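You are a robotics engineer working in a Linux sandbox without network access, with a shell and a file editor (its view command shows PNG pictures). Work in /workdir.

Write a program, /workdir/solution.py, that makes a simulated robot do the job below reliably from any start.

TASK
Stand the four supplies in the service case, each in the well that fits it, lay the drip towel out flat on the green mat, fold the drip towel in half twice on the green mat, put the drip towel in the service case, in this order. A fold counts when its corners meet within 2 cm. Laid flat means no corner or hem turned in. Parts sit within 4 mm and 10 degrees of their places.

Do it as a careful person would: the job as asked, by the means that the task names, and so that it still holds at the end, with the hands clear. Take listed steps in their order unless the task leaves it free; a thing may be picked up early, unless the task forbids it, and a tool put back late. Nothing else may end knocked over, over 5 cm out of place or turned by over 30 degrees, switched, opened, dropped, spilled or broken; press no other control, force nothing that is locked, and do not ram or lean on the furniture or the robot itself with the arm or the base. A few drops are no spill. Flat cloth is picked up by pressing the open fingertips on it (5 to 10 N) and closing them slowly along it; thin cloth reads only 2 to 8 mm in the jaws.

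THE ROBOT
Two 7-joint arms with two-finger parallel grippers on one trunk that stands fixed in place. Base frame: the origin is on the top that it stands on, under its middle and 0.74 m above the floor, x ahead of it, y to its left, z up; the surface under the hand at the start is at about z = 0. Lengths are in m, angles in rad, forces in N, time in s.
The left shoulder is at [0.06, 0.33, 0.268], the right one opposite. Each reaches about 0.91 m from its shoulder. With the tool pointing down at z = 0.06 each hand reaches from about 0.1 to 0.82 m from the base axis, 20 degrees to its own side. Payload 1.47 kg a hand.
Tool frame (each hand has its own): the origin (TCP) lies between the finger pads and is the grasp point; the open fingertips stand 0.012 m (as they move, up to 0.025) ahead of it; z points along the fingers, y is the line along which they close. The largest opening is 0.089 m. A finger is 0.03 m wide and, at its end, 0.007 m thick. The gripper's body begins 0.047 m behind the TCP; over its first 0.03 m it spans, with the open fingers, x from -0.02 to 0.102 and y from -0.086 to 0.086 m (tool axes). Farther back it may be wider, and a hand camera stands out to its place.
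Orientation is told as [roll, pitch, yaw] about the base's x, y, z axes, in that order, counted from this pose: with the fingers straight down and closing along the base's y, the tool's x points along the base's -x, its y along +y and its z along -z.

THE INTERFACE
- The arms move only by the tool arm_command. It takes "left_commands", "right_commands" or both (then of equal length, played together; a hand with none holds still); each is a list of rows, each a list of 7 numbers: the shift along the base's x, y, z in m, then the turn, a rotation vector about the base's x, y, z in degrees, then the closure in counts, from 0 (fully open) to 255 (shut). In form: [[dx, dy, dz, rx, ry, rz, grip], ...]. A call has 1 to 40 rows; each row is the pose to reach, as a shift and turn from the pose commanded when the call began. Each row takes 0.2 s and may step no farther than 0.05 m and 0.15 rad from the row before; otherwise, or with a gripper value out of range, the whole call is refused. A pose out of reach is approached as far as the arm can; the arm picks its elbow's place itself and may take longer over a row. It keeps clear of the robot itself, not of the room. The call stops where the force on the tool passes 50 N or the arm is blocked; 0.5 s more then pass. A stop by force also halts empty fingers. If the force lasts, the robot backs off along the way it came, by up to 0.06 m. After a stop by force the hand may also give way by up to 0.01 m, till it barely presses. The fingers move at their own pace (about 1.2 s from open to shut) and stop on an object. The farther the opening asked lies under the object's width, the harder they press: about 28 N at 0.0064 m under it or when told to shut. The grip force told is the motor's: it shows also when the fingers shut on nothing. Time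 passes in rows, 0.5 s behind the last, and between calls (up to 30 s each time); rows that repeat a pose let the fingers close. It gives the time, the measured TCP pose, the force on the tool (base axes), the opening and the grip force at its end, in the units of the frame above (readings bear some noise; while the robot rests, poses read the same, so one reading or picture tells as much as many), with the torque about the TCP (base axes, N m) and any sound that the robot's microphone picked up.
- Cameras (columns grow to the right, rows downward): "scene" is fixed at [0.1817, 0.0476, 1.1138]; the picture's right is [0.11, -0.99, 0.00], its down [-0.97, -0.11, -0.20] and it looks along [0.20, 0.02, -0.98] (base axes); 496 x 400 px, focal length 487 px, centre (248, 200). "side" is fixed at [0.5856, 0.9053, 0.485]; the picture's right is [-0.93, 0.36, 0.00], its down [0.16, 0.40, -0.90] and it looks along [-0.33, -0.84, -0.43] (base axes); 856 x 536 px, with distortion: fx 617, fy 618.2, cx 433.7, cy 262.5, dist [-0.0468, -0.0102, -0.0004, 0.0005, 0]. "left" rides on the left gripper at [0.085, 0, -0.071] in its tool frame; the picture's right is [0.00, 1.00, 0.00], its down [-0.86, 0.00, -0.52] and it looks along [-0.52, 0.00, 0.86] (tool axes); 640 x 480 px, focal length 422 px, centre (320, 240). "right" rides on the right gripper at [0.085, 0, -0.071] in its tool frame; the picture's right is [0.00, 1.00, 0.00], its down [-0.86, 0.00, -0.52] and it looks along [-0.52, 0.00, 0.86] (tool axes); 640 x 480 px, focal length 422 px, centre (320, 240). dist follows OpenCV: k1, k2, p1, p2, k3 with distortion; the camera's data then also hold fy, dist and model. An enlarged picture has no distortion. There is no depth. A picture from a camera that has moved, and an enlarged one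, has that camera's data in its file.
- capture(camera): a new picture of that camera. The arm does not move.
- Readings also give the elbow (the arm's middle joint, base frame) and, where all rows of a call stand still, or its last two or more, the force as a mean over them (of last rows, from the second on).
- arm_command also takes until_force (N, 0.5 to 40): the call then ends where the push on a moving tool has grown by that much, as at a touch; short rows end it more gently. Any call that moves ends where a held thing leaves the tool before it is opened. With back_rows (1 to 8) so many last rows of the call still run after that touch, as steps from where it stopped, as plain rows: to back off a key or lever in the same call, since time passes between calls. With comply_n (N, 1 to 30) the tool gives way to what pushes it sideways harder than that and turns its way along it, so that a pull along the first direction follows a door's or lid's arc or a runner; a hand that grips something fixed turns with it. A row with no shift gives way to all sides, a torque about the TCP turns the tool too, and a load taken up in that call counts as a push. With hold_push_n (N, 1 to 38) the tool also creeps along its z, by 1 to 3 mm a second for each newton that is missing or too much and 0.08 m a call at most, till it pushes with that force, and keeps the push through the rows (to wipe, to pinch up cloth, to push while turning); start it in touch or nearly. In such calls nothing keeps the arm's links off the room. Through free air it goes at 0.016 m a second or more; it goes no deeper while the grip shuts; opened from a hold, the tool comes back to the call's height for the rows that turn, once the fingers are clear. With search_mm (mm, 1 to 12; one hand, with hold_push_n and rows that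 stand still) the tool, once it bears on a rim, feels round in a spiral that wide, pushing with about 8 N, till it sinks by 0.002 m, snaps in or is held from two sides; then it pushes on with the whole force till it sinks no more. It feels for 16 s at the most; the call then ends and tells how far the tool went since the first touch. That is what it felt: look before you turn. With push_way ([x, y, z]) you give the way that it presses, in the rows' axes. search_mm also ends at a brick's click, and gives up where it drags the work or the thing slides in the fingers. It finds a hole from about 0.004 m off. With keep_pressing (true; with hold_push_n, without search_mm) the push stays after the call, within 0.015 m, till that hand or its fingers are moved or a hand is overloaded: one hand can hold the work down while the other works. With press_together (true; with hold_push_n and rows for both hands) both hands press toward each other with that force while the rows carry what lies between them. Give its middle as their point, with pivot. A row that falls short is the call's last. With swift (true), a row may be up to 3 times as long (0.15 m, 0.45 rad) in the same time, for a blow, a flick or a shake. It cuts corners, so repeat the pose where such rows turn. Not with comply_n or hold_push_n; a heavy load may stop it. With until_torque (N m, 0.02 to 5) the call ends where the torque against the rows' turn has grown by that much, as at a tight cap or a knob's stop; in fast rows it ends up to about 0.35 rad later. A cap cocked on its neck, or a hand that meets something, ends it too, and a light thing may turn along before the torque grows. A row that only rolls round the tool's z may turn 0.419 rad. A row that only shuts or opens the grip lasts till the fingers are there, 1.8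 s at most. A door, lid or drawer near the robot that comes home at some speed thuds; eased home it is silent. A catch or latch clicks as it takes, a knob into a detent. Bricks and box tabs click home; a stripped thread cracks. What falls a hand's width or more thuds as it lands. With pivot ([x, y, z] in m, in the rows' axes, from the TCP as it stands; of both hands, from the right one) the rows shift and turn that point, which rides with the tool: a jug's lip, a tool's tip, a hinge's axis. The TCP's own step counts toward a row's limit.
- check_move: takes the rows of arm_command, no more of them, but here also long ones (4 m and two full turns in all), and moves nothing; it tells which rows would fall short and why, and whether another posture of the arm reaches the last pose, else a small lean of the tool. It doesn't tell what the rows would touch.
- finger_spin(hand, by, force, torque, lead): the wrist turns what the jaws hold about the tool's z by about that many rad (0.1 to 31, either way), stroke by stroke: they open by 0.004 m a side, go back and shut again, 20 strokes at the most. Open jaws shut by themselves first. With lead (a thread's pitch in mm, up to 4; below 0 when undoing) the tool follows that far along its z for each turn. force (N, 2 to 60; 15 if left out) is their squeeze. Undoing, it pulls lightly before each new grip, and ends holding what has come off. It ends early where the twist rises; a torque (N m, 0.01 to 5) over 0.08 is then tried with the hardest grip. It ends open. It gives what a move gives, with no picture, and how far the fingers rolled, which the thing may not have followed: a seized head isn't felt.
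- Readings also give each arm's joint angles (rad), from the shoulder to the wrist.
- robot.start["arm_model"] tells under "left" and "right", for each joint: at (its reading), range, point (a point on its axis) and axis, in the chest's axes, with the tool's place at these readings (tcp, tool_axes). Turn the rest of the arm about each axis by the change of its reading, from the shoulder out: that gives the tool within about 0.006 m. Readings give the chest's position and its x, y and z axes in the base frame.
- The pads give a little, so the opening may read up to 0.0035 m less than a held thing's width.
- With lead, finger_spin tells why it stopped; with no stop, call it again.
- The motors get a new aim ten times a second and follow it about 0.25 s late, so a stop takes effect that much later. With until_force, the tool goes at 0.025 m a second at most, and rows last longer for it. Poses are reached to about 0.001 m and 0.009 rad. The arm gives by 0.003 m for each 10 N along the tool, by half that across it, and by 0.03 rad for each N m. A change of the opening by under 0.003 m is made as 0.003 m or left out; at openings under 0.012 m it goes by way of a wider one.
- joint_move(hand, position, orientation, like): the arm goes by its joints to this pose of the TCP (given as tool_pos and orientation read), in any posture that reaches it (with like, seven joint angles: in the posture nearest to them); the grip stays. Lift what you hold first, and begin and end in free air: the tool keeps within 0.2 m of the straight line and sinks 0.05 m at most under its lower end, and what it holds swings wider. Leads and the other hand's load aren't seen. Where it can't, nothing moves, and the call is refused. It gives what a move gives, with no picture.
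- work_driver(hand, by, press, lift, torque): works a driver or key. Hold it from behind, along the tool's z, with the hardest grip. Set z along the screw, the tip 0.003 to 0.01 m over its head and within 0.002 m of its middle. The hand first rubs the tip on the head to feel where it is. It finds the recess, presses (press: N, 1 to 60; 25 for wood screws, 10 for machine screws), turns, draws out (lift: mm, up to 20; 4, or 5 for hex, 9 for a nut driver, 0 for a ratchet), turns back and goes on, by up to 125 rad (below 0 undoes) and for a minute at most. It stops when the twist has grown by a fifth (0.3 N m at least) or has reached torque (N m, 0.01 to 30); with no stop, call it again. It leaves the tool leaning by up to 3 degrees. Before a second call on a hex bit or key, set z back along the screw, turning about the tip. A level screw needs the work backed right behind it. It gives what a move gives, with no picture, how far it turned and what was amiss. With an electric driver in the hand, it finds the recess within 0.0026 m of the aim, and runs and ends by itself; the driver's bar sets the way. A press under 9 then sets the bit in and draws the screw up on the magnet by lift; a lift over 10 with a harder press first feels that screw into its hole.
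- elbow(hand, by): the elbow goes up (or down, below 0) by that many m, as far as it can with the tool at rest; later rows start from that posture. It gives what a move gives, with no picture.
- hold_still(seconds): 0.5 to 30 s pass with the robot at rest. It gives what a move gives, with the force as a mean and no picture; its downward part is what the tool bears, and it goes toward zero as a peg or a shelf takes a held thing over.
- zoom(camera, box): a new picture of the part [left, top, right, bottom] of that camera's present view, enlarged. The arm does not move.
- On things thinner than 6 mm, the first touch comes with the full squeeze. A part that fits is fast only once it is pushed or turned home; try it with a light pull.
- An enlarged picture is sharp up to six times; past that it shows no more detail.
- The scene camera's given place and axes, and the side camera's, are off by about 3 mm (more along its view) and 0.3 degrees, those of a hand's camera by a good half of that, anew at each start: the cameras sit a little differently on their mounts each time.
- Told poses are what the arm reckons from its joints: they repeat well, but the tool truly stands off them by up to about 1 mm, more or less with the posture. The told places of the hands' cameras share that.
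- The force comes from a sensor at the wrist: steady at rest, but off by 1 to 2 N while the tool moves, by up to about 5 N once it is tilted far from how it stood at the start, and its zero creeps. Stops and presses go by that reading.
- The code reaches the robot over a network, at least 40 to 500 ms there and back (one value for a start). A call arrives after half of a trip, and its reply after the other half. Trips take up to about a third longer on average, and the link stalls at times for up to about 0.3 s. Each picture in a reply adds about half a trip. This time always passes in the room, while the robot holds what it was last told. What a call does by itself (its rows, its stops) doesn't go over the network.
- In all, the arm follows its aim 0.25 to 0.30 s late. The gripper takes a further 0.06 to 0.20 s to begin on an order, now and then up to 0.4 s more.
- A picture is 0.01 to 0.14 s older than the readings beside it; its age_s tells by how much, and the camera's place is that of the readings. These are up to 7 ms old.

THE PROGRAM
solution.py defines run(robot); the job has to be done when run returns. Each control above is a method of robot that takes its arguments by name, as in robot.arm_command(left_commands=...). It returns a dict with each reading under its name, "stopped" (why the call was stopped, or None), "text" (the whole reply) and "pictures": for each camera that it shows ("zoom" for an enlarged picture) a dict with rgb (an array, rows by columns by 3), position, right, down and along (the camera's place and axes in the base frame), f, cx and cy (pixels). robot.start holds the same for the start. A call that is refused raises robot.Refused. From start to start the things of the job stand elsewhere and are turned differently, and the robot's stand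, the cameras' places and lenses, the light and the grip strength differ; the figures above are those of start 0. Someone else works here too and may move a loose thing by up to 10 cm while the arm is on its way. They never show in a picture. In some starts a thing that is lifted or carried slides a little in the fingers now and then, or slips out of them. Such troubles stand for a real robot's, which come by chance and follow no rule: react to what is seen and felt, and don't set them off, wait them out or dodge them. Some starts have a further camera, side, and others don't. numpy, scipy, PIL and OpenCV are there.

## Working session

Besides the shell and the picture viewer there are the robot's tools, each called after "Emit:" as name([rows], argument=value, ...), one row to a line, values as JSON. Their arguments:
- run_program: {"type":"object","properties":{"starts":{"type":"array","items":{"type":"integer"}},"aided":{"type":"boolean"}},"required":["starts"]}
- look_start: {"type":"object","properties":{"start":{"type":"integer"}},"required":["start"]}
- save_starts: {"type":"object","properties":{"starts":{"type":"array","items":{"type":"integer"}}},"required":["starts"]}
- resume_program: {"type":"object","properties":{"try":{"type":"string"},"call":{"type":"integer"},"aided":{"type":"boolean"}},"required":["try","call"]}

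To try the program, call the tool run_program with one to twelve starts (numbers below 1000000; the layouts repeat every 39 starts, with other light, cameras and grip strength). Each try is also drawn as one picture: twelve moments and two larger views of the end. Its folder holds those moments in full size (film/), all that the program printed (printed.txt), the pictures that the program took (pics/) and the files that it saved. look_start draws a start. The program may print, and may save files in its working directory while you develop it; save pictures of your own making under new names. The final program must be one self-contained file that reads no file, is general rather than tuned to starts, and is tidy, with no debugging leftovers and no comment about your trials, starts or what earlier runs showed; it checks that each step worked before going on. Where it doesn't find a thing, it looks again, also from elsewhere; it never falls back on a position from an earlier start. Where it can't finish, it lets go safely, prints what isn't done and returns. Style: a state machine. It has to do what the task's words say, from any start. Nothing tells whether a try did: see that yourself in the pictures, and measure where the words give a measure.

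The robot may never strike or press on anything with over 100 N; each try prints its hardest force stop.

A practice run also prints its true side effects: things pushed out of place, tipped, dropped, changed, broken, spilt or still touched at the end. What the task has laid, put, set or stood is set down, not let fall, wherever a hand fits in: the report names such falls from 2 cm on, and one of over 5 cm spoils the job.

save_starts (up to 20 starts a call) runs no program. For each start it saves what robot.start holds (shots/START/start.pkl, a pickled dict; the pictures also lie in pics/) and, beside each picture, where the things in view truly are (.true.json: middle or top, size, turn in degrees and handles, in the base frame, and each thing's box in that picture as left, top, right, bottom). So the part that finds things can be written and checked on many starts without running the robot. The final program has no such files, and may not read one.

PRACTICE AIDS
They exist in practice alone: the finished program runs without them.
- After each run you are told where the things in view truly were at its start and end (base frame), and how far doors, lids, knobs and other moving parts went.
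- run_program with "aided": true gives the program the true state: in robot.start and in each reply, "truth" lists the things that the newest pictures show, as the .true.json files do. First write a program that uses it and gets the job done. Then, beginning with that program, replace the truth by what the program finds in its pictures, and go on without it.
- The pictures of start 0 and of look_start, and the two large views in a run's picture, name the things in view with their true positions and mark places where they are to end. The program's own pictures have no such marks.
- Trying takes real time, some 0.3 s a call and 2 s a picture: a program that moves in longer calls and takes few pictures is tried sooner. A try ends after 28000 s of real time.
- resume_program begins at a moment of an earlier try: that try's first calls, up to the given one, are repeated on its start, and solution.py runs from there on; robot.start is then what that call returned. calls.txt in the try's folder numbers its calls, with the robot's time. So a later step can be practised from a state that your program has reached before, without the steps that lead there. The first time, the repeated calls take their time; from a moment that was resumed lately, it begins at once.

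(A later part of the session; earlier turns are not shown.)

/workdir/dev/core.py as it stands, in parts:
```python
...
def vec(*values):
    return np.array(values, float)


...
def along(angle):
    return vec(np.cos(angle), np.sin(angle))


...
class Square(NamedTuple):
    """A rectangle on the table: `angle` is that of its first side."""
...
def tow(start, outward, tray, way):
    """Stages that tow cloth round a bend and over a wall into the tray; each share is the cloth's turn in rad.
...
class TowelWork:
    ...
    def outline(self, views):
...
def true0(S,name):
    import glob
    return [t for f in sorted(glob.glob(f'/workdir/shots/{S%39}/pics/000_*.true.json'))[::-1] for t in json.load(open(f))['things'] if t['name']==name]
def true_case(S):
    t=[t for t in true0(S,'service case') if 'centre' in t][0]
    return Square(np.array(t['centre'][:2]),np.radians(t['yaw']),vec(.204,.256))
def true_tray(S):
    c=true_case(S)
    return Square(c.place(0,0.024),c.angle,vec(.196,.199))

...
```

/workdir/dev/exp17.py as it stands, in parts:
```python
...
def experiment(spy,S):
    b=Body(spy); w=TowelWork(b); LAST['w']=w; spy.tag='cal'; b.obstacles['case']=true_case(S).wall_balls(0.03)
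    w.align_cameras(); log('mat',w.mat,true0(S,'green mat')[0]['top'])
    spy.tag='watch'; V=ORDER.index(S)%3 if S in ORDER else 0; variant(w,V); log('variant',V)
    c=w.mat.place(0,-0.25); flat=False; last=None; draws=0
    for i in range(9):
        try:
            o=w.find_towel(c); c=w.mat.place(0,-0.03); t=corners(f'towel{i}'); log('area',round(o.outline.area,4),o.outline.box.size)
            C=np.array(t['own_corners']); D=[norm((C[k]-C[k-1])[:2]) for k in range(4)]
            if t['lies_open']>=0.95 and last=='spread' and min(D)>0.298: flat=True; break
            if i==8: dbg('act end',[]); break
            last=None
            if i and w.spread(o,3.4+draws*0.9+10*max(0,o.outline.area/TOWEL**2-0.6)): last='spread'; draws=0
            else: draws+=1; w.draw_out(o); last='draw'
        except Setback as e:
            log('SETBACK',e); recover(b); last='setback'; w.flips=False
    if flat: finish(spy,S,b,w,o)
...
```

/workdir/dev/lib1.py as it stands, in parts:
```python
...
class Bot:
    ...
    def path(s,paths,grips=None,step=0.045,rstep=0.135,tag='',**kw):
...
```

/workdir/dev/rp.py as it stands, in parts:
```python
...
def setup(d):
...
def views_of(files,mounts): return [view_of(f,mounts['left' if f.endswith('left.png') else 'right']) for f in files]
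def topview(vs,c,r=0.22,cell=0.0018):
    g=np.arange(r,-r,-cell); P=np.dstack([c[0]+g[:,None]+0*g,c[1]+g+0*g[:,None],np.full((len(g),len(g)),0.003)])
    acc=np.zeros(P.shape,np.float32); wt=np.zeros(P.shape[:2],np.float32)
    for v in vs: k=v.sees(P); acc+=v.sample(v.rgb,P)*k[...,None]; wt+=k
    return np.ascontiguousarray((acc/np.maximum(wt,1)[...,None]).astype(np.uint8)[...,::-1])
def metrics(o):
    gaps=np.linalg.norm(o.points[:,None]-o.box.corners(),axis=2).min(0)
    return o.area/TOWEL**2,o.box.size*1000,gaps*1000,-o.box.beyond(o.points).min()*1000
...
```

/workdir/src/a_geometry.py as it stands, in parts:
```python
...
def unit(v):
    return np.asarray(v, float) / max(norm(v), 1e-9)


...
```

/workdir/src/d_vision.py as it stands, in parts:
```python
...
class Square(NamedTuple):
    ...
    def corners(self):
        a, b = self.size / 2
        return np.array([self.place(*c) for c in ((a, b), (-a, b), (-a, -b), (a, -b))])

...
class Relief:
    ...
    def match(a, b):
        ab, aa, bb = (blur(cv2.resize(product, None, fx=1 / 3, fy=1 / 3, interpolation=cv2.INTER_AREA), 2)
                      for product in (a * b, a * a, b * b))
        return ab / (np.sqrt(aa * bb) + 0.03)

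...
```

View /workdir/dev/m0.png

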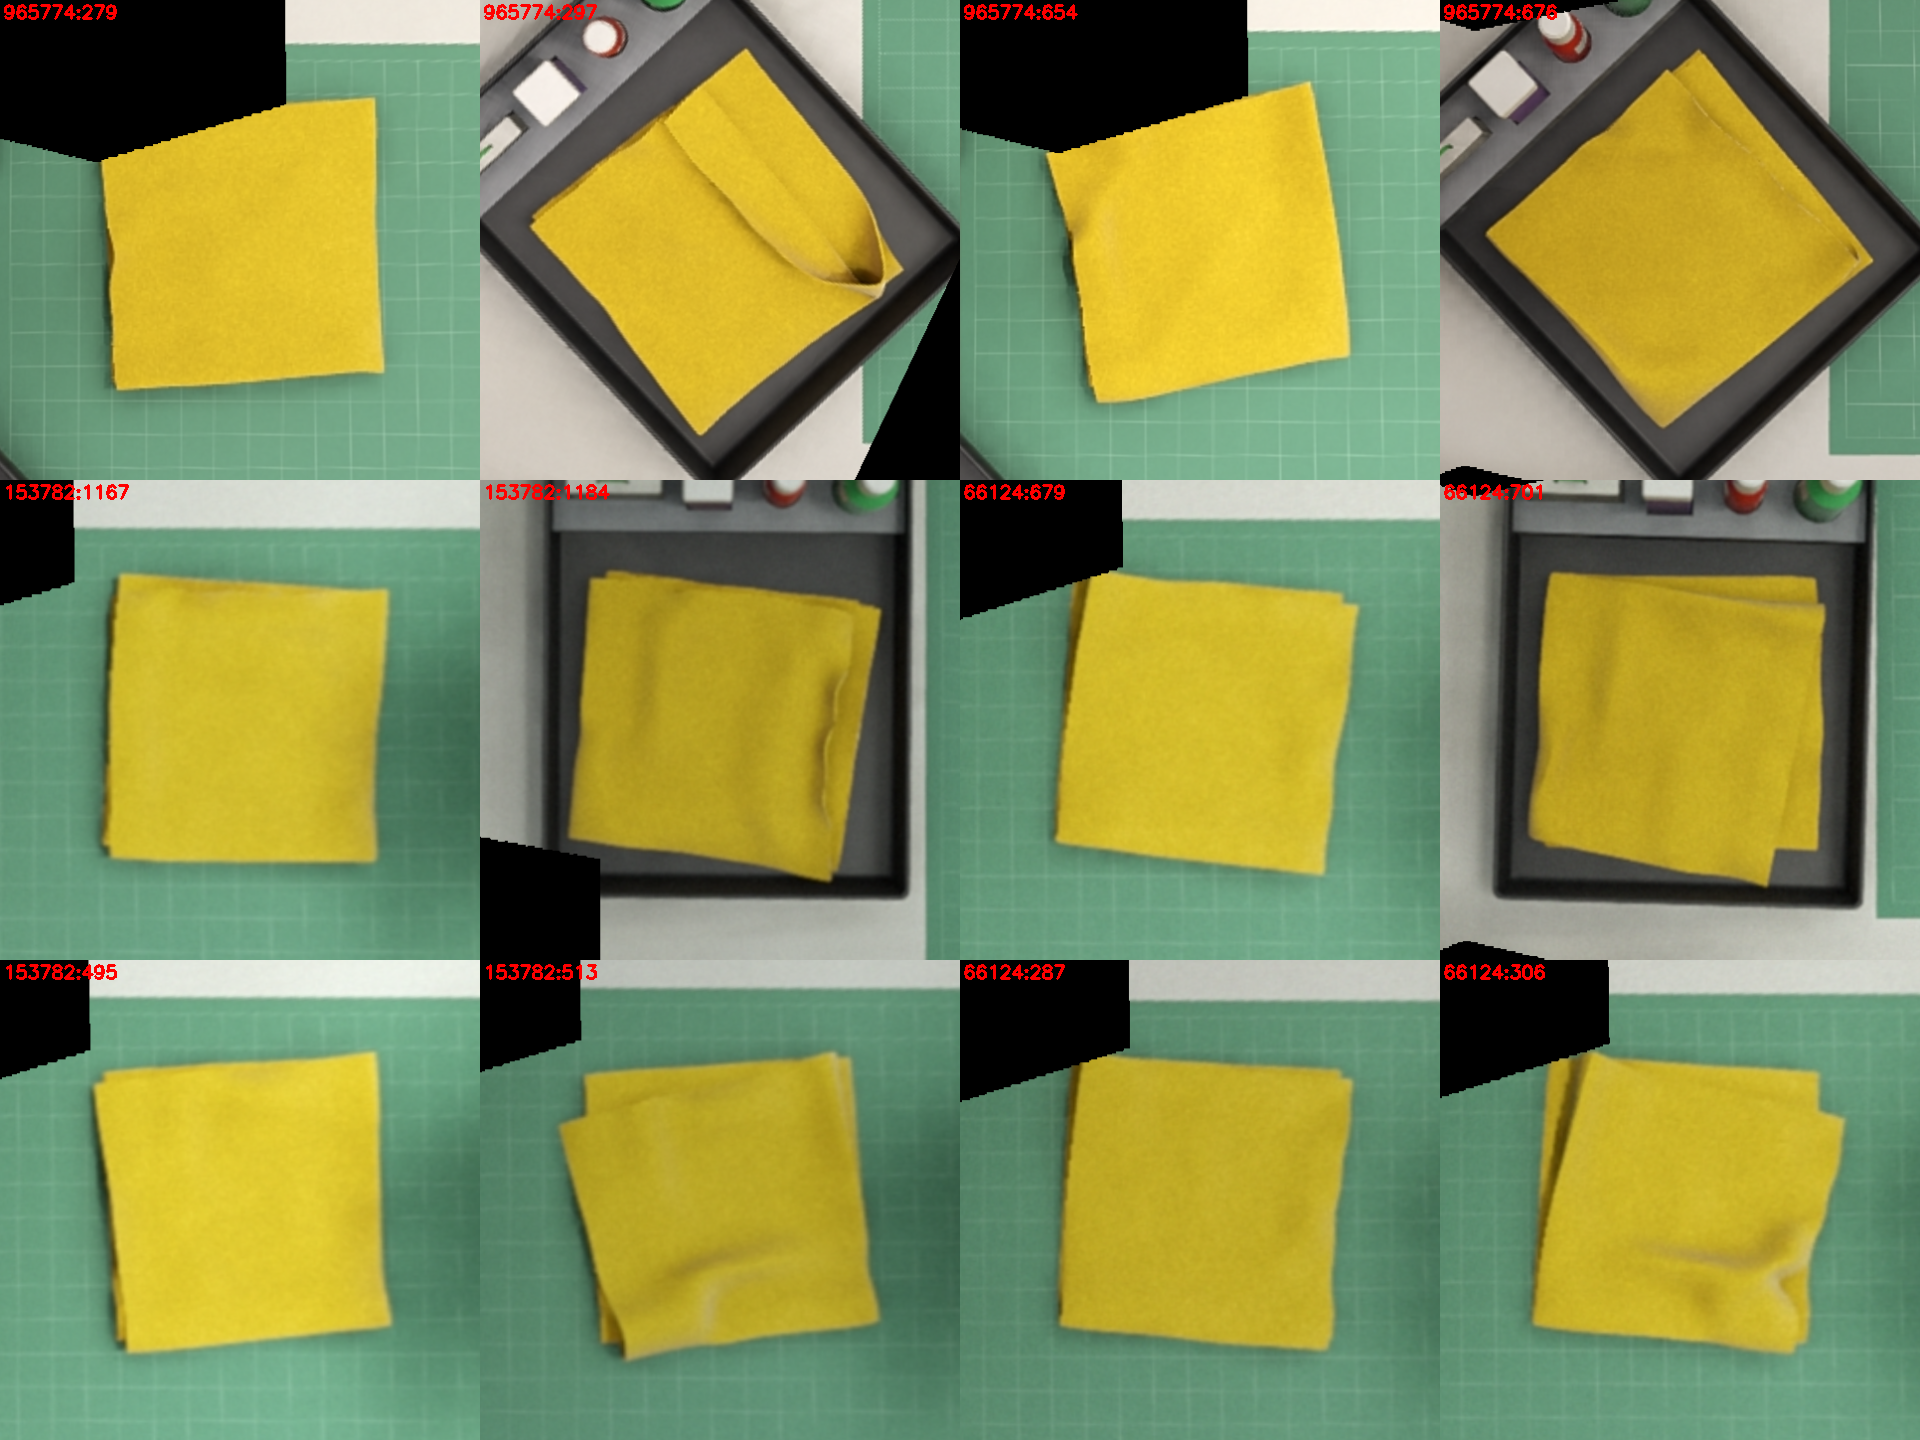

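```bash
cd /workdir; ls runs/045_start153782/pics | grep png | sort -n | tr '\n' ' ' | cut -c1-1200; echo; awk '$1>=470 && $1<=515' runs/045_start153782/calls.txt | tr '\n' ';'; echo; awk '$1>=262 && $1<=306' runs/045_start66124/calls.txt | tr '\n' ';'; echo; sed -n 4,9p runs/045_start533249/rp.txt; tail -13 runs/045_start533249/rp.txt; cat runs/045_start564736/rp.txt; cat dev/st.py; python3 dev/sum2.py 043 | cut -c1-700
```

```text
000_left.png 000_right.png 000_scene.png 000_side.png 001_scene.png 006_left.png 007_right.png 014_left.png 017_left.png 023_right.png 027_right.png 032_left.png 036_left.png 041_left.png 045_left.png 066_left.png 070_left.png 074_left.png 078_left.png 100_left.png 103_left.png 108_left.png 111_left.png 130_left.png 135_left.png 138_left.png 158_left.png 163_left.png 164_right.png 181_left.png 182_right.png 203_left.png 204_right.png 221_left.png 222_right.png 244_left.png 245_right.png 267_left.png 268_right.png 290_left.png 291_right.png 307_left.png 308_right.png 329_left.png 330_right.png 347_left.png 348_right.png 364_left.png 365_right.png 389_left.png 390_right.png 412_left.png 413_right.png 435_left.png 436_right.png 457_left.png 458_right.png 474_left.png 475_right.png 495_left.png 496_right.png 499_left.png 513_left.png 514_right.png 531_left.png 532_right.png 548_left.png 549_right.png 564_left.png 565_right.png 584_left.png 585_right.png 602_left.png 603_right.png 611_left.png 612_right.png 634_left.png 635_right.png 660_left.png 661_right.png 681_left.png 682_right.png 703_left.png 704_right.png 726_left.png 727_right.png 747_left.png 748_right.png 769_left.png 770_rig

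470 1187.8 s joint_move;471 1189.9 s arm_command;472 1191.2 s hold_still;473 1191.5 s capture;474 1192.0 s capture;475 1198.3 s joint_move;476 1201.2 s joint_move;477 1203.3 s arm_command;478 1205.2 s arm_command;479 1208.3 s arm_command;480 1209.7 s arm_command;481 1213.8 s arm_command;482 1218.5 s arm_command;483 1221.6 s arm_command;484 1223.6 s arm_command;485 1226.0 s joint_move;486 1230.5 s joint_move;487 1232.5 s arm_command;488 1233.8 s hold_still;489 1234.1 s capture;490 1234.6 s capture;491 1237.5 s joint_move;492 1244.3 s joint_move;493 1246.0 s arm_command;494 1247.9 s arm_command;495 1250.8 s arm_command;496 1252.1 s arm_command;497 1257.8 s arm_command;498 1263.2 s arm_command;499 1264.9 s arm_command;500 1266.6 s arm_command;501 1268.7 s joint_move;502 1271.0 s joint_move;503 1273.2 s arm_command;504 1274.6 s hold_still;505 1274.9 s capture;506 1275.4 s capture;507 1280.4 s joint_move;508 1284.7 s joint_move;509 1286.4 s arm_command;510 1288.3 s arm_command;511 1295.2 s arm_command;512 1296.7 s arm_command;513 1300.1 s arm_command;514 1304.8 s arm_command;515 1306.1 s arm_command;
262 577.6 s hold_still;263 577.8 s capture;264 578.0 s capture;265 581.6 s joint_move;266 585.9 s joint_move;267 588.7 s joint_move;268 590.3 s arm_command;269 592.0 s arm_command;270 594.7 s arm_command;271 595.8 s arm_command;272 601.4 s arm_command;273 606.6 s arm_command;274 608.1 s arm_command;275 609.6 s arm_command;276 612.6 s joint_move;277 617.3 s joint_move;278 619.2 s arm_command;279 620.4 s hold_still;280 620.5 s capture;281 620.8 s capture;282 625.8 s joint_move;283 627.9 s joint_move;284 629.6 s joint_move;285 632.9 s joint_move;286 634.7 s arm_command;287 636.4 s arm_command;288 639.1 s arm_command;289 640.2 s arm_command;290 645.5 s arm_command;291 649.9 s arm_command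;292 652.3 s arm_command;293 654.8 s arm_command;294 659.6 s joint_move;295 663.8 s joint_move;296 665.8 s arm_command;297 666.9 s hold_still;298 667.1 s capture;299 667.4 s capture;300 671.9 s joint_move;301 673.6 s joint_move;302 675.8 s joint_move;303 678.3 s joint_move;304 680.1 s arm_command;305 682.0 s arm_command;306 688.8 s arm_command;
212: 0.904 [287. 325.] g[ 4.  8.  5. 19.] d14 off-1 -> None
237: 0.989 [319. 318.] g[ 7.  2. 16.  4.] d18 off-11 -> None
261: 0.991 [318. 320.] g[ 4.  6.  2. 24.] d17 off1 -> None
285: 0.991 [319. 317.] g[ 5.  3. 15.  3.] d17 off-9 -> None
307: 0.998 [320. 319.] g[ 3.  4.  1. 23.] d16 off-14 -> None
330: 0.996 [319. 320.] g[ 7.  2. 16.  3.] d16 off-8 -> 0
829: 0.399 [196. 275.] g[ 7. 14. 56. 36.] d85 off-24 -> None
845: 0.455 [346. 188.] g[42. 79. 15. 50.] d60 off-39 -> None
861: 0.522 [352. 187.] g[32. 93. 22. 22.] d73 off-35 -> None
884: 0.737 [311. 281.] g[46. 24. 14.  9.] d65 off-36 -> None
908: 0.976 [317. 321.] g[14.  1. 20.  5.] d14 off-10 -> None
919: 0.974 [319. 318.] g[12.  1. 21.  5.] d14 off-9 -> None
929: 0.974 [318. 319.] g[12.  1. 20.  4.] d14 off-9 -> None
939: 0.974 [318. 319.] g[13.  2. 21.  5.] d15 off-10 -> None
949: 0.973 [318. 318.] g[12.  2. 21.  5.] d14 off-9 -> None
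974: 0.987 [317. 315.] g[10.  9.  7.  7.] d8 off3 -> 0
990: 0.500 [162. 317.] g[ 7.  4. 11. 10.] d9 off-18 -> 1
1010: 0.262 [163. 168.] g[ 2. 11.  8.  8.] d8 off-35 -> 2
1032: CASE [168. 168.] g[5. 7. 6. 8.] d7 L2.1
149: 0.251 [246. 149.] g[16. 66.  5. 39.] d63 off151 -> None
167: 0.297 [150. 225.] g[ 2. 18. 27.  4.] d19 off-61 -> None
191: 0.615 [294. 266.] g[38. 35. 57. 74.] d52 off-32 -> None
210: 0.940 [316. 308.] g[ 7. 41.  8.  7.] d31 off-7 -> None
235: 0.985 [317. 316.] g[ 7.  8.  1. 29.] d20 off-12 -> None
259: 0.993 [319. 316.] g[ 8.  4. 21.  4.] d15 off-14 -> None
283: 0.988 [318. 319.] g[11.  3. 26.  4.] d21 off-20 -> None
308: 0.981 [315. 314.] g[9. 5. 3. 8.] d7 off-1 -> 0
326: 0.494 [158. 317.] g[7. 3. 6. 7.] d5 off-20 -> 1
346: 0.252 [160. 165.] g[ 3. 10.  5.  7.] d10 off-34 -> 2
364: CASE [165. 166.] g[7. 4. 6. 3.] d5 L1.9
368: CASE [166. 167.] g[6. 4. 6. 2.] d5 L1.8
import sys,glob,re,json,numpy as np
from scipy.spatial.transform import Rotation as R
def C(l): return np.array(json.loads(l[l.index('[['):]),float)
def hand(l):
    m=re.search(r'\| l \[([^\]]*)\] \[([^\]]*)\] F=\[([^\]]*)\] w=(\S+) g=(\S+)',l)
    return np.array(m[1].split(),float),np.array(m[2].split(),float),float(m[4]),float(m[5])
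def frame(l,c):
    p,o,_,_=hand(l); y=R.from_euler('xyz',o).as_matrix()[:2,1]; y/=np.hypot(*y); d=c.mean(0)-p[:2]*1000
    y*=np.sign(y@d); x=np.array([-y[1],y[0]]); x*=np.sign(x@d); return np.array([y,x]).T
Q=lambda c:max(np.hypot(*(a-b)) for a in c for b in c)
for RUN in sys.argv[1].split(','):
  for d in sorted(glob.glob(f'/workdir/runs/{RUN}_start*/')):
    try: L=open(d+'log.txt').read().split('\n')
    except: continue
    for i,l in enumerate(L):
        if not l.startswith('act stow'): continue
        try:
            b=[x for x in L[:i] if x.startswith('towel ') and '[[' in x][-1]
            j=next(k for k in range(i,len(L)) if L[k].startswith(('stowed','SETBACK','END')))
            seg=[x for x in L[i:j] if 'arm_c' in x and '| l' in x]
            sc=next(k for k,x in enumerate(seg) if 'hold_push' in x)
            head=f"{RUN} {d.split('start')[-1][:-1]:>7} op{hand(seg[sc-1])[2]*1e3:.0f} w"+'/'.join('%.0f'%(hand(x)[2]*1e4) for x in seg[sc:sc+3])+' g%2.0f'%hand(seg[sc+1])[3]
            if not L[j].startswith('stowed') or '[[' not in L[j]: print(head,L[j][:60]); continue
            rel=max(k for k,x in enumerate(seg) if hand(x)[2]<0.008); head+=' end%.0f'%(hand(seg[rel])[2]*1e4)
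            c0,c1=C(b),C(L[j]); F0,F1=frame(seg[sc],c0),frame(seg[rel],c1)
            u0,u1=c0@F0,c1@F1
            z=np.array(json.loads(re.search(r' z (\[[^\]]*\])',L[j])[1]))+np.array(json.loads(re.search(r' z (\[[^\]]*\])',b)[1]))
            k=min(range(4),key=lambda k:u0[k,0]+u0[(k+1)%4,0]); outer=sorted([k,(k+1)%4],key=lambda k:z[k]); inner=[(k+2)%4,(k+3)%4]
            f=lambda u:' '.join('%+3.0f,%+3.0f'%tuple(u[k]-u[inner].mean(0)) for k in outer)
            turn=np.degrees(np.arctan2(np.linalg.det([F0[:,0],F1[:,0]]),F0[:,0]@F1[:,0]))
            ry=R.from_euler('xyz',hand(seg[rel])[1]).as_matrix()[:2,2]
            print(head,f"Q{Q(c0):2.0f}->{Q(c1):2.0f} bot,top {f(u0)} -> {f(u1)} turn{turn:4.0f} open@{'L' if np.linalg.det(F0)<0 else 'R'} lead{-ry@F1[:,0]:.2f}",b.split()[3])
        except Exception as e: print(d,'?',repr(e)[:80])
== 179784 ('890', '2317') !STAND: stopped in row 2 (left hand): it sank a srch Q231 draw Q271 draw S195 [1.34 Tf -73 5.7] spread !FLATTEN: stopped in row 17 (left hand): the held Q307 [2.59 Ff 70 7.6] spread Q258 draw S169 draw Q275 draw S229 [0.74 Tf -96 2.5] spread 0.99 fold S5 fold2 w41 w48 Q17 stow !STOW: stopped in row 13 (left hand): the held w48 Q12 Q12 draw Q190 draw S153 [3.76 Tf 79 4.3] spread S182 [1.36 Tf -58 3.3] spread 0.65
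== 282234 ('1105', '3165') srch Q231 draw Q243 [1.97 Ff -52 1.6] spread S198 [0.36 Tf -48 2.8] spread 0.85 [0.35 Tf -89 5.3] spread 0.97 [-0.12 Tf 6 4.4] spread 0.9 [0.25 Tf 4 2.2] spread 0.97 fold S7 fold2 w36 w43 Q12 stow w43 Q9 Q9 draw Q197 [3.62 Ff -74 3.3] spread Q307 [1.9 Ff -23 1.7] spread S97 draw S218 [2.12 Tn 58 5.0] spread 0.94 [0.42 Tf -91 7.8] spread 0.96 [0.08 Tf 3 4.6] spread 0.98 fold S11 fold2 w43 w47 Q22 stow w36 Q25 Q25
== 349946 ('946', '2306') !STAND: stopped in row 2 (left hand): it sank a srch Q228 draw S141 [3.36 Tn 59 3.0] spread 0.71 [0.49 Tf -67 5.0] spread 0.98 fold S4 fold2 w45 w45 Q13 stow !STOW: stopped in row 13 (left hand): the held w48 Q7 Q7 draw Q227 draw S170 [2.04 Tn 51 3.3] spread 0.96 [0.26 Tf -92 4.5] spread 0.98 fold S2 fold2 w35 w45 Q13 stow w40 Q27 Q27 draw Q213 [3.97 Ff -3 7.2] spread S147 [2.61 Ff 19 1.4] spread Q248
== 446570 ('1022', '2792') !STAND: stopped in row 2 (left hand): it sank a srch Q221 draw S99 [2.6 Tf -52 4.6] spread 0.95 [0.44 Tf -5 5.7] spread 1.0 fold S5 fold2 w36 w47 Q12 stow w51 Q11 Q11 draw Q188 [3.66 Tf -100 2.0] spread S28 [0.83 Tf -20 5.1] spread S142 draw Q249 draw S116 [3.12 Ff -13 2.9] spread S142 draw S148 [2.25 Tf -95 9.6] spread 0.74 [0.53 Tf -95 1.7] spread 0.97 fold S7 fold2 w32 w40 Q45
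== 663555 ('996', '2388') Q216 draw S235 [4.08 Ff -94 1.5] spread S115 [1.71 Ff 14 4.8] spread S119 [2.45 Tf -41 3.5] spread 0.99 fold S3 fold2 w43 w53 Q8 stow w36 Q24 Q24 draw Q73 draw Q230 draw Q273 [5.28 Fn 28 1.3] spread S97 draw Q264 [3.21 Ff 29 4.7] spread !FLATTEN: stopped in row 2 (left hand): the held  <the towel is not in the fingers> Q266 [3.41 Ff -74 1.4] spread 0.84 [0.09 Tf -9 2.5] spread 0.97 [0.01 Tf -3 2.0] spread 0.97 [0.33 Tf 89 4.9] spread 0.96 [0.07 Tf -9 4.3] spread 0.98
== 689817 ('995', '2327') !STAND: stopped in row 2 (left hand): it sank a srch srch Q234 draw <the right arm cannot go there> Q234 draw S162 [0.86 Tf -54 5.3] spread 0.98 fold S4 fold2 w36 w45 Q9 stow w57 Q8 Q8 draw S107 [3.97 Tf -64 1000.0] draw S156 [2.31 Tn 78 8.1] spread 0.91 [0.68 Tf 4 4.9] spread 0.98 fold S9 fold2 w39 w48 Q10 stow w36 Q21 Q21 draw S108 [1.9 Ff -15 7.3] spread 0.76 [1.38 Tf 31 2.4] spread 0.95
== 747335 ('1068', '2935') !STAND: stopped in row 2 (left hand): it sank a srch !STAND: stopped in row 2 (left hand): it sank a srch Q223 draw S146 [4.12 Tf -57 1000.0] [4.22 Fn 55 5.6] spread 0.62 [1.3 Tf -46 5.3] spread <the left hand did not arrive> 0.85 [0.28 Tf 3 1.3] spread 0.89 [-0.1 Tf -7 1.1] spread 0.96 [0.26 Tf 81 1000.0] [0.42 Tf -9 1.2] spread 0.97 [-0.02 Tf -3 1.5] spread 0.97 fold S5 fold2 w39 w45 !FOLD_AGAIN: stopped in row 3 (left hand): the force Q11 stow w51 Q26 Q26 draw Q70 draw Q90 draw Q299 [1.35 Tf 75 4.8] spread S45 [1.62 Tf 1 2.1] spread 0.98 [-0.12 Tf 2 1.8] spread 0.97 fold S6 fold2 w36 w0 w0 w0 <the towel is not in the fingers> Q277
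== 790955 ('1196', '3085') <the left arm cannot go there> <the left arm cannot go there> Q196 draw Q139 draw S124 [4.36 Ff -63 4.2] spread 0.65 draw 0.63 [0.32 Tf 81 4.5] spread 0.99 [0.29 Tn 7 5.9] spread 0.99 fold S7 fold2 w35 w45 Q44 draw Q62 draw S21 [1.43 Tn 69 5.6] spread <the left arm cannot go there> S21 [1.07 Tn 68 5.1] spread S19 [2.3 Tf 0 2.8] spread S54 draw S23 [0.66 Tf 75 4.5] spread 0.96 [-0.01 Tf -5 4.4] spread 0.97 fold S3 fold2 w0 <the towel is not in the fingers> S3 fold2 w0 <the towel is not in the fingers> S3 fold2 w35 w45 Q13 stow w48 Q20 Q20
== 804766 ('965', '2377') Q215 draw Q179 [3.29 Ff -40 1000.0] [3.82 Ff -26 2.5] spread Q275 [3.16 Ff -23 1.2] spread 0.74 [0.57 Tn 74 4.1] spread 0.96 fold S6 fold2 w40 w40 Q19 stow !STOW: stopped in row 1 (left hand): the held  w7 <the fingers did not catch all layers cleanly> Q18 draw Q15 draw Q193 [4.02 Ff 47 1000.0] [4.19 Tf 9 1.5] spread S196 [1.86 Tf 1 1.3] spread S193 draw S175 [1.03 Tf 82 1000.0] [1.15 Tf 81 1000.0] [1.37 Tn -98 1000.0] [1.49 Tn -99 1000.0] [1.51 Tf 83 1000.0] [1.53 Tf 81 1000.0] [1.83 Tn -97 1000.0] [1.84 Ff 41 1.3] spread 0.72 [0.21 Tf 12 1.7] spread 0.98 fold S9 fold2 w36 w76 w50 Q25 stow w76 <the fingers did not catch all layers cleanly> Q26 stow w33 <the fingers
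== 828803 ('1093', '2308') !STAND: stopped in row 2 (left hand): it sank a srch Q214 draw 0.61 [0.53 Tf 53 5.9] spread 0.98 fold S9 fold2 w36 w40 Q21 stow w32 <the fingers did not catch all layers cleanly> Q25 draw S36 [3.55 Tn 72 2.6] spread <the towel is not in the fingers> S35 [3.46 Ff -87 1.3] spread 0.8 [0.75 Tf -83 5.5] spread 0.96 [0.36 Tf 4 4.0] spread 0.98 fold S1 fold2 w36 w52 Q16 stow w52 Q17 Q17 draw <the towel is not in the fingers> Q17 draw <the towel is not in the fingers> Q18 draw !FLATTEN: stopped in row 4 (left hand): the force <a hand met something on its way to the towel> Q18
== 898339 ('1002', '2663') !STAND: stopped in row 2 (left hand): it sank a srch !STAND: stopped in row 2 (left hand): it sank a srch Q211 draw Q196 draw Q312 [4.64 Tn 76 5.3] spread Q249 draw S153 [2.58 Tf -63 7.1] spread 0.92 [0.42 Tf 9 1.3] spread 0.94 [-0.01 Tf -6 1.2] spread 0.99 fold S5 fold2 w40 w43 Q15 stow w50 Q17 Q17 draw S162 [1.96 Tf 11 2.2] spread 0.77 [0.8 Tf -78 1000.0] [0.87 Tf -78 1.4] spread 0.97 fold S5 fold2 w0 <the towel is not in the fingers> S5 fold2 w0 <the towel is not in the fingers> S5 fold2 w40 w129 w109 w43 !FOLD_AGAIN: stopped in row 16 (right hand): the for Q45
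== 947609 ('1045', '2481') !STAND: stopped in row 2 (left hand): it sank a srch !STAND: stopped in row 2 (left hand): it sank a srch Q218 draw S154 draw S120 [3.1 Ff -18 5.1] spread 0.73 [0.39 Tf 17 2.0] spread 0.99 fold S9 fold2 w38 w45 Q14 stow w38 Q19 Q19 draw !FLATTEN: stopped in row 2 (right hand): the held <the towel is not in the fingers> Q19 draw Q215 [3.79 Ff -64 1.7] spread Q314 draw S168 [3.44 Tf 89 1000.0] [3.49 Ff -15 0.7] spread S95 [0.82 Tf -25 1.8] spread 0.87 [0.21 Tf 5 1.3] spread 0.97 fold S6 fold2 w38 w102 w45 Q19 <the service case is not in view> Q19 <the service case is not in view> Q19 <the service case is not in view> Q19
```

```bash
cd /workdir; python3 dev/st.py 033,034,035,036,037,038,039,040,041,042,043 2>&1 | cut -c1-190
```

```text
/workdir/runs/033_start19/ ? IndexError('list index out of range')
/workdir/runs/034_start19/ ? IndexError('list index out of range')
/workdir/runs/035_start19/ ? IndexError('list index out of range')
/workdir/runs/036_start19/ ? IndexError('list index out of range')
/workdir/runs/037_start19/ ? IndexError('list index out of range')
038  123852 op35 w49/43/43 g13 end43 Q 7-> 6 bot,top  -7, -1  -4, -0 ->  -6, -2  -1, -0 turn-148 open@L lead0.14 0.015
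038  154567 op35 w42/27 g28 SETBACK the fingers did not catch all layers cleanly
038  272218 op35 w53/47/47 g13 end47 Q10->10 bot,top  -8, +1  -4, +1 ->  -8, -1  -4, +1 turn -40 open@L lead-0.29 0.014
038  607411 op36 w44/44/40 g28 end40 Q11->64 bot,top  -6, -4  -5, +7 -> -12, -1 -61, +7 turn -10 open@L lead-0.22 0.017
038  637059 op35 w38/38/38 g28 end38 Q10-> 9 bot,top  -9, +3  -4, +5 ->  -8, -1  +0, -0 turn -18 open@L lead-0.40 0.017
038  731309 op36 w41/36/36 g28 end36 Q15->14 bot,top  -9, +9  -3, -1 -> -10, +7  -3, -3 turn -93 open@R lead0.00 0.022
038   84551 op35 w50/43/43 g28 end43 Q12-> 9 bot,top  -9, +5  -6, +2 ->  -7, +4  -3, +0 turn -95 open@R lead0.00 0.018
041  251166 op35 w53/28 g28 SETBACK the fingers did not catch all layers cleanly
041  333845 op36 w44/44/44 g28 end44 Q11-> 8 bot,top  -5, +5  -6, +5 ->  -5, +3  -0, +3 turn -84 open@L lead0.00 0.019
041  401247 op35 w61/25 g27 SETBACK the fingers did not catch all layers cleanly
041  401247 op30 w58/25 g28 SETBACK the fingers did not catch all layers cleanly
041  401247 op39 w68/40/40 g28 end40 Q15->12 bot,top -12, +8 -12, +4 -> -10, +5  -6, -0 turn -86 open@L lead0.00 0.018
041  463557 op35 w36/25 g28 SETBACK the fingers did not catch all layers cleanly
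/workdir/runs/041_start463557/ ? IndexError('list index out of range')
041  525917 op35 w43/43/43 g28 end43 Q15->11 bot,top -11, +8  -4, +3 ->  -8, +6  -2, -1 turn -96 open@L lead0.00 0.014
041  529139 op36 w45/39/39 g23 end39 Q14->10 bot,top  -8, +6  -5, +1 ->  -7, +0  +2, -4 turn -72 open@L lead-0.29 0.022
041  531812 op35 w61/45/45 g 4 end45 Q15->35 bot,top -14, +3  -5, +2 -> -11, +1 -28,+20 turn -88 open@R lead0.06 0.018
041  745776 op35 w43/43/43 g28 end43 Q16->11 bot,top -12, +9  -9, +2 ->  -8, +5  -7, -1 turn -56 open@L lead-0.16 0.018
041  920957 op36 w68/42/42 g28 end42 Q13-> 7 bot,top  -8, +1 -11, +6 ->  -6, -3  -5, +2 turn -84 open@L lead0.04 0.019
042  150072 op40 w70/48/48 g19 end48 Q10-> 4 bot,top  -9, +1  -1, +3 ->  -4, +1  +0, +1 turn -73 open@L lead0.02 0.014
042  181302 op40 w42/42/34 g28 end34 Q11->15 bot,top  -6, +2  -9, +6 ->  -5, +1 -14, +1 turn -96 open@R lead-0.34 0.017
042  324273 op40 w36/36/36 g 5 end36 Q 8->22 bot,top  -8, +0  -7, +3 ->  -2, +0 -19, +9 turn -72 open@R lead-0.38 0.018
042  351946 op40 w68/47/47 g28 end47 Q10->11 bot,top -10, -1  -5, +4 ->  -8, -1  -9, +5 turn -55 open@L lead-0.44 0.016
042   70974 op40 w40/40/40 g 5 end40 Q15->23 bot,top  -7, -1 -10, +8 ->  -2, -2 -19,+13 turn -99 open@L lead-0.18 0.021
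042  793640 op40 w36/36/32 g28 end32 Q13->28 bot,top -11, +6  -6, +7 ->  -2, +3 -20,+16 turn -75 open@L lead0.00 0.017
042  856153 op40 w72/40/40 g28 end40 Q19->10 bot,top -17, +6  -8, +6 ->  -9, +1  -0, +2 turn -96 open@L lead-0.34 0.027
/workdir/runs/042_start856153/ ? IndexError('list index out of range')
042  903810 op40 w43/41/41 g28 end41 Q13->12 bot,top  -9, +7  -6, +7 ->  -9, +6 -11, +3 turn -40 open@L lead-0.28 0.022
043  179784 op38 w127/127/48 g 0 end43 Q17->12 bot,top -13,+10  -9, +6 -> -10, +5  -6, +1 turn -97 open@L lead-0.19 0.018
043  282234 op38 w119/115/43 g 0 end40 Q12-> 9 bot,top  -8, +4 -10, +6 ->  -8, +3  -3, +2 turn -13 open@R lead-0.14 0.017
043  282234 op41 w122/115/36 g 0 end32 Q22->25 bot,top -10, +5 -18, +7 ->  -3, +4 -22, +7 turn -97 open@R lead-0.34 0.02
043  349946 op38 w125/125/48 g 0 end48 Q13-> 7 bot,top  -6, +4 -10, +8 ->  -4, +2  -3, +3 turn -87 open@L lead0.00 0.017
043  349946 op41 w125/112/40 g 0 end32 Q13->27 bot,top  -5, -4  -9, +9 ->  -1, -2 -23,+13 turn -93 open@R lead0.00 0.017
043  446570 op38 w127/127/51 g 0 end47 Q12->11 bot,top  -8, +4  -2, +1 ->  -8, +3  -2, -3 turn -94 open@R lead0.00 0.014
043  663555 op38 w137/132/36 g 0 end36 Q 8->24 bot,top  -5, -0  -5, +4 ->  -0, +0 -22, +7 turn -93 open@R lead0.02 0.019
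043  689817 op38 w141/117/57 g 0 end51 Q 9-> 8 bot,top  -6, +5  -7, +3 ->  -6, +4  -3, -1 turn -36 open@L lead0.00 0.02
043  689817 op41 w132/129/36 g 1 end36 Q10->21 bot,top  -5, +4  -7, +5 ->  -2, +4 -18, +8 turn -49 open@R lead-0.28 0.023
043  747335 op38 w105/93/51 g 2 end48 Q11->26 bot,top -10, +3  -4, +4 ->  -7, +1 -20,+16 turn -45 open@L lead-0.20 0.018
043  790955 op38 w131/120/48 g 0 end45 Q13->20 bot,top -10, +2  -3, -1 ->  -6, +3 -17, +7 turn-108 open@L lead0.00 0.018
043  804766 op38 w145/132/7 g 0 SETBACK the fingers did not catch all layers cleanly
043  804766 op41 w149/135/76 g 3 SETBACK the fingers did not catch all layers cleanly
043  804766 op36 w135/129/33 g 2 SETBACK the fingers did not catch all layers cleanly
043  828803 op38 w144/132/32 g 1 SETBACK the fingers did not catch all layers cleanly
043  828803 op41 w140/124/52 g 3 end44 Q16->17 bot,top -14, +8 -10, +8 -> -10, +7 -16, +2 turn -84 open@L lead0.00 0.027
043  898339 op38 w132/125/50 g 1 end43 Q15->17 bot,top -12, +5  -8, +4 -> -11, +5 -15, -3 turn -52 open@R lead-0.31 0.015
043  947609 op38 w134/128/38 g 0 end35 Q14->19 bot,top -13, -1  -6, +2 -> -12, -2 -16, +9 turn -86 open@R lead-0.29 0.013
```

```bash
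cd /workdir; cat > dev/cn.py <<'E'
import sys; sys.path.insert(0,'/workdir/dev')
from rp import *
ims=[]
for d in sorted(glob.glob('/workdir/runs/045_start*')):
    w,mounts,ev=setup(d); ev=dict(ev); last=None
    for l in open(d+'/rp.txt'):
        m=re.match(r'(\d+): (0\.9[3-9]\d).*None',l)
        if not m: continue
        vs=views_of(ev[int(m[1])],mounts); o,_=w.outline(vs); a,s,g,dn=metrics(o); k=np.argmax(g)
        if last is not None and np.abs(g-last).max()<2.5: continue
        last=g
        if g[k]<16.5: continue
        c=o.box.corners()[k]; c=c+0.035*unit(o.centre-c); v=vs[0 if c[1]>o.centre[1] else 1]
        im=topview([v],c,0.05,0.0005); im=cv2.resize(im,(190,190)); cv2.putText(im,f"{d.split('start')[1][:3]}:{m[1]} g{g[k]:.0f}",(3,14),0,0.5,(0,0,255),1); ims.append(im)
ims+=[0*ims[0]]*(-len(ims)%10)
cv2.imwrite('/workdir/dev/m0.png',np.vstack([np.hstack(ims[i:i+10]) for i in range(0,len(ims),10)]))
E
python3 dev/cn.py
```

```text
(no output)
```

View /workdir/dev/m0.png

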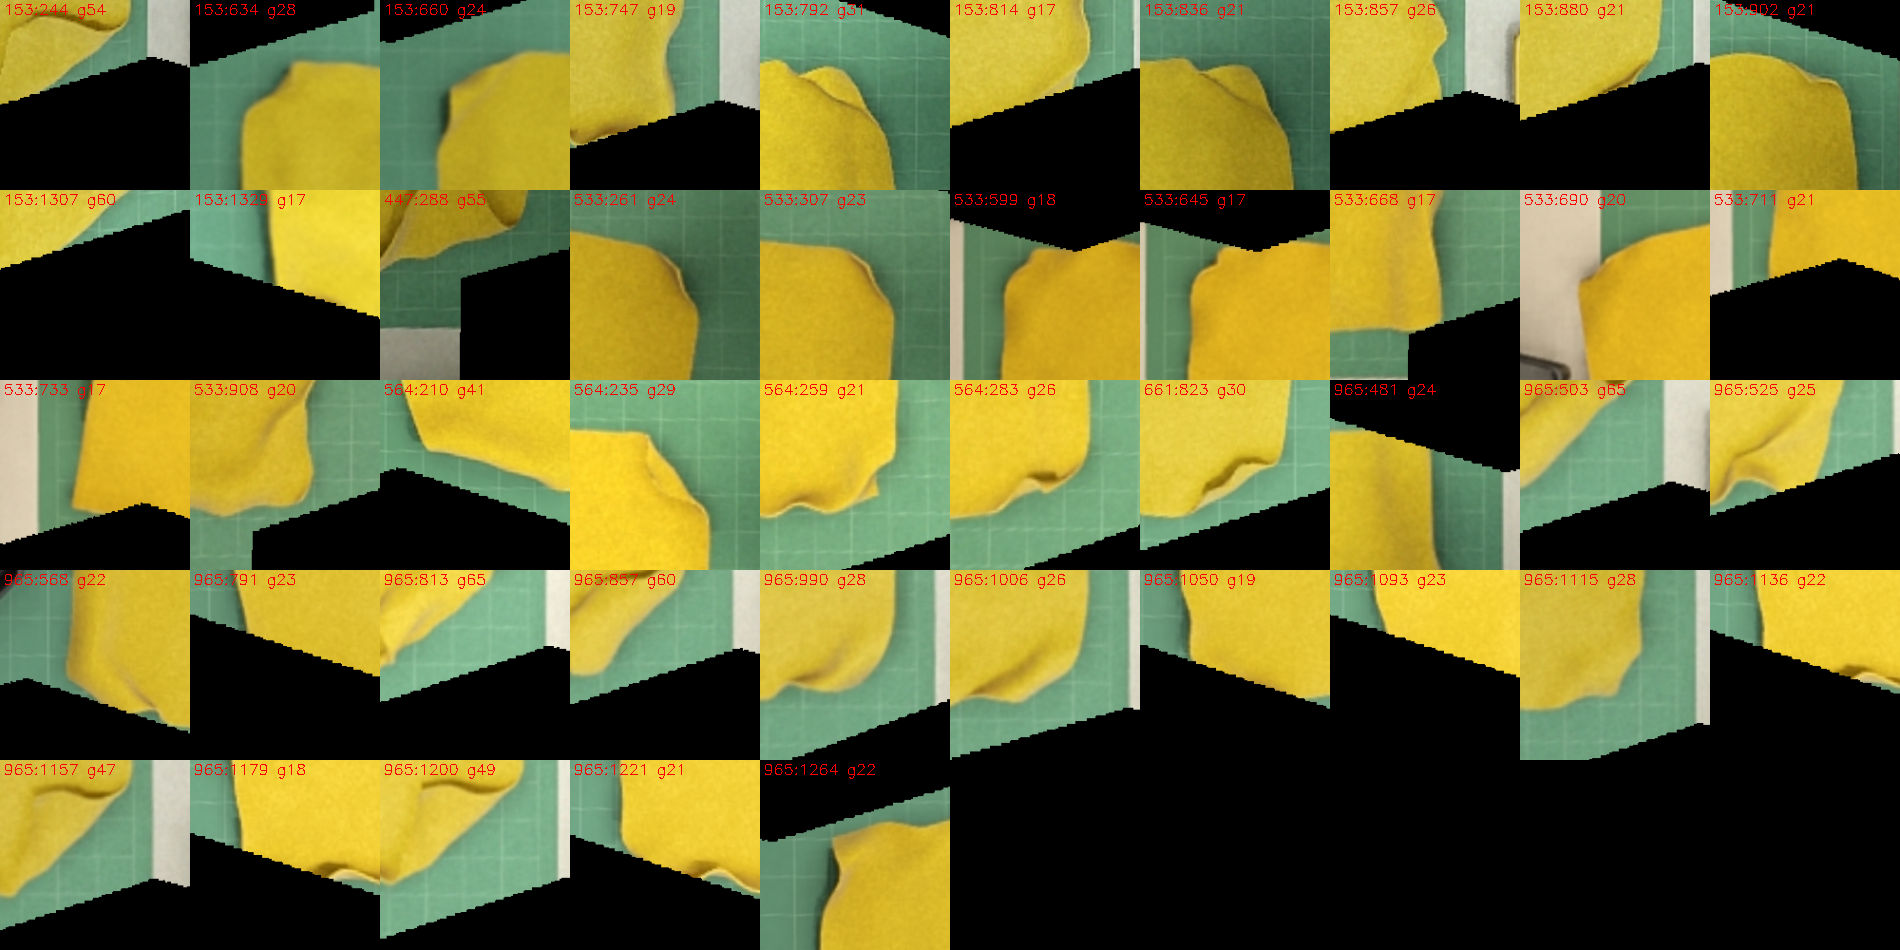

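```bash
cd /workdir; cat dev/qt.py; python3 dev/qt.py 029,030,031,032,038,039,040,041,042,043 2>&1 | cut -c1-170 | tail -90
```

```text
import sys,re,glob,numpy as np
R=[]
for f in sorted(sum([glob.glob(f'runs/{r}_start*/log.txt') for r in sys.argv[2:]],[])):
    L=open(f).read().split('\n'); prev=None
    for i,l in enumerate(L):
        if l.startswith('STATE') and l.split()[1]!='INSPECT': prev=l.split()[1]
        if l.startswith('towel ') and ' d [' in l and prev==sys.argv[1]:
            d=sorted(eval(re.search(r' d (\[[^\]]*\])',l)[1])); q=d[-1] if prev!='FOLD_ONCE' else d[1]
            F=[x for x in L[i+1:i+5] if x.startswith('fills')]
            if F and q<60:
                n=[float(x) for x in re.findall(r'-?\d+\.\d*(?:e-?\d+)?',F[-1])]
                R.append((q,f[5:20],re.search(r' z (\[[^\]]*\])',l)[1],[round(1000*x) for x in n]))
for r in sorted(R): print(*r)
```

```bash
cd /workdir; cat > dev/tw.py <<'E'
import sys; sys.path.insert(0,'/workdir/dev')
import core
from core import *
core.log=lambda *a:None
ims=[]
for L in (17,24,25,30,33,37,28,1,27,4,10,13,0,35,5,2):
    tray=true_tray(L); case=true_case(L); t=[t for t in true0(L,'green mat')][0]; mc=np.array((t.get('centre') or t.get('top'))[:2]); mat=Square(mc,0.0,vec(.42,.42))
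    im=np.full((400,400,3),255,np.uint8); px=lambda p:(int(200-(p[1]-mc[1]-0.13)*500),int(200-(p[0]-0.35)*500))
    for sq,c in((mat,(0,200,0)),(case,(0,0,0)),(tray,(99,99,99)),(Square(mc+vec(0.035+0.075,0),0,vec(.16,.16)),(0,200,255))): cv2.polylines(im,[np.array([px(p) for p in sq.corners()])],True,c)
    ways=sorted((along(tray.angle+q*np.pi/2) for q in(0,2,-1)),key=lambda way:-way@along(1.8))
    for way,c in zip(ways[:2],((0,0,255),(255,150,150))):
        st=tow(mc+vec(0.05,0),vec(-1,0),tray,way)
        for s in st:
            cv2.circle(im,px(s.middle),2,c,-1); cv2.line(im,px(s.middle),px(s.middle+0.02*along(s.share)),c)
    cv2.putText(im,f'{L} {np.degrees(tray.angle):.0f}',(3,16),0,0.6,(0,0,0),1); ims.append(im)
cv2.imwrite('/workdir/dev/m0.png',np.vstack([np.hstack(ims[i:i+4]) for i in range(0,16,4)]))
E
python3 dev/tw.py
```

```text
(no output)
```

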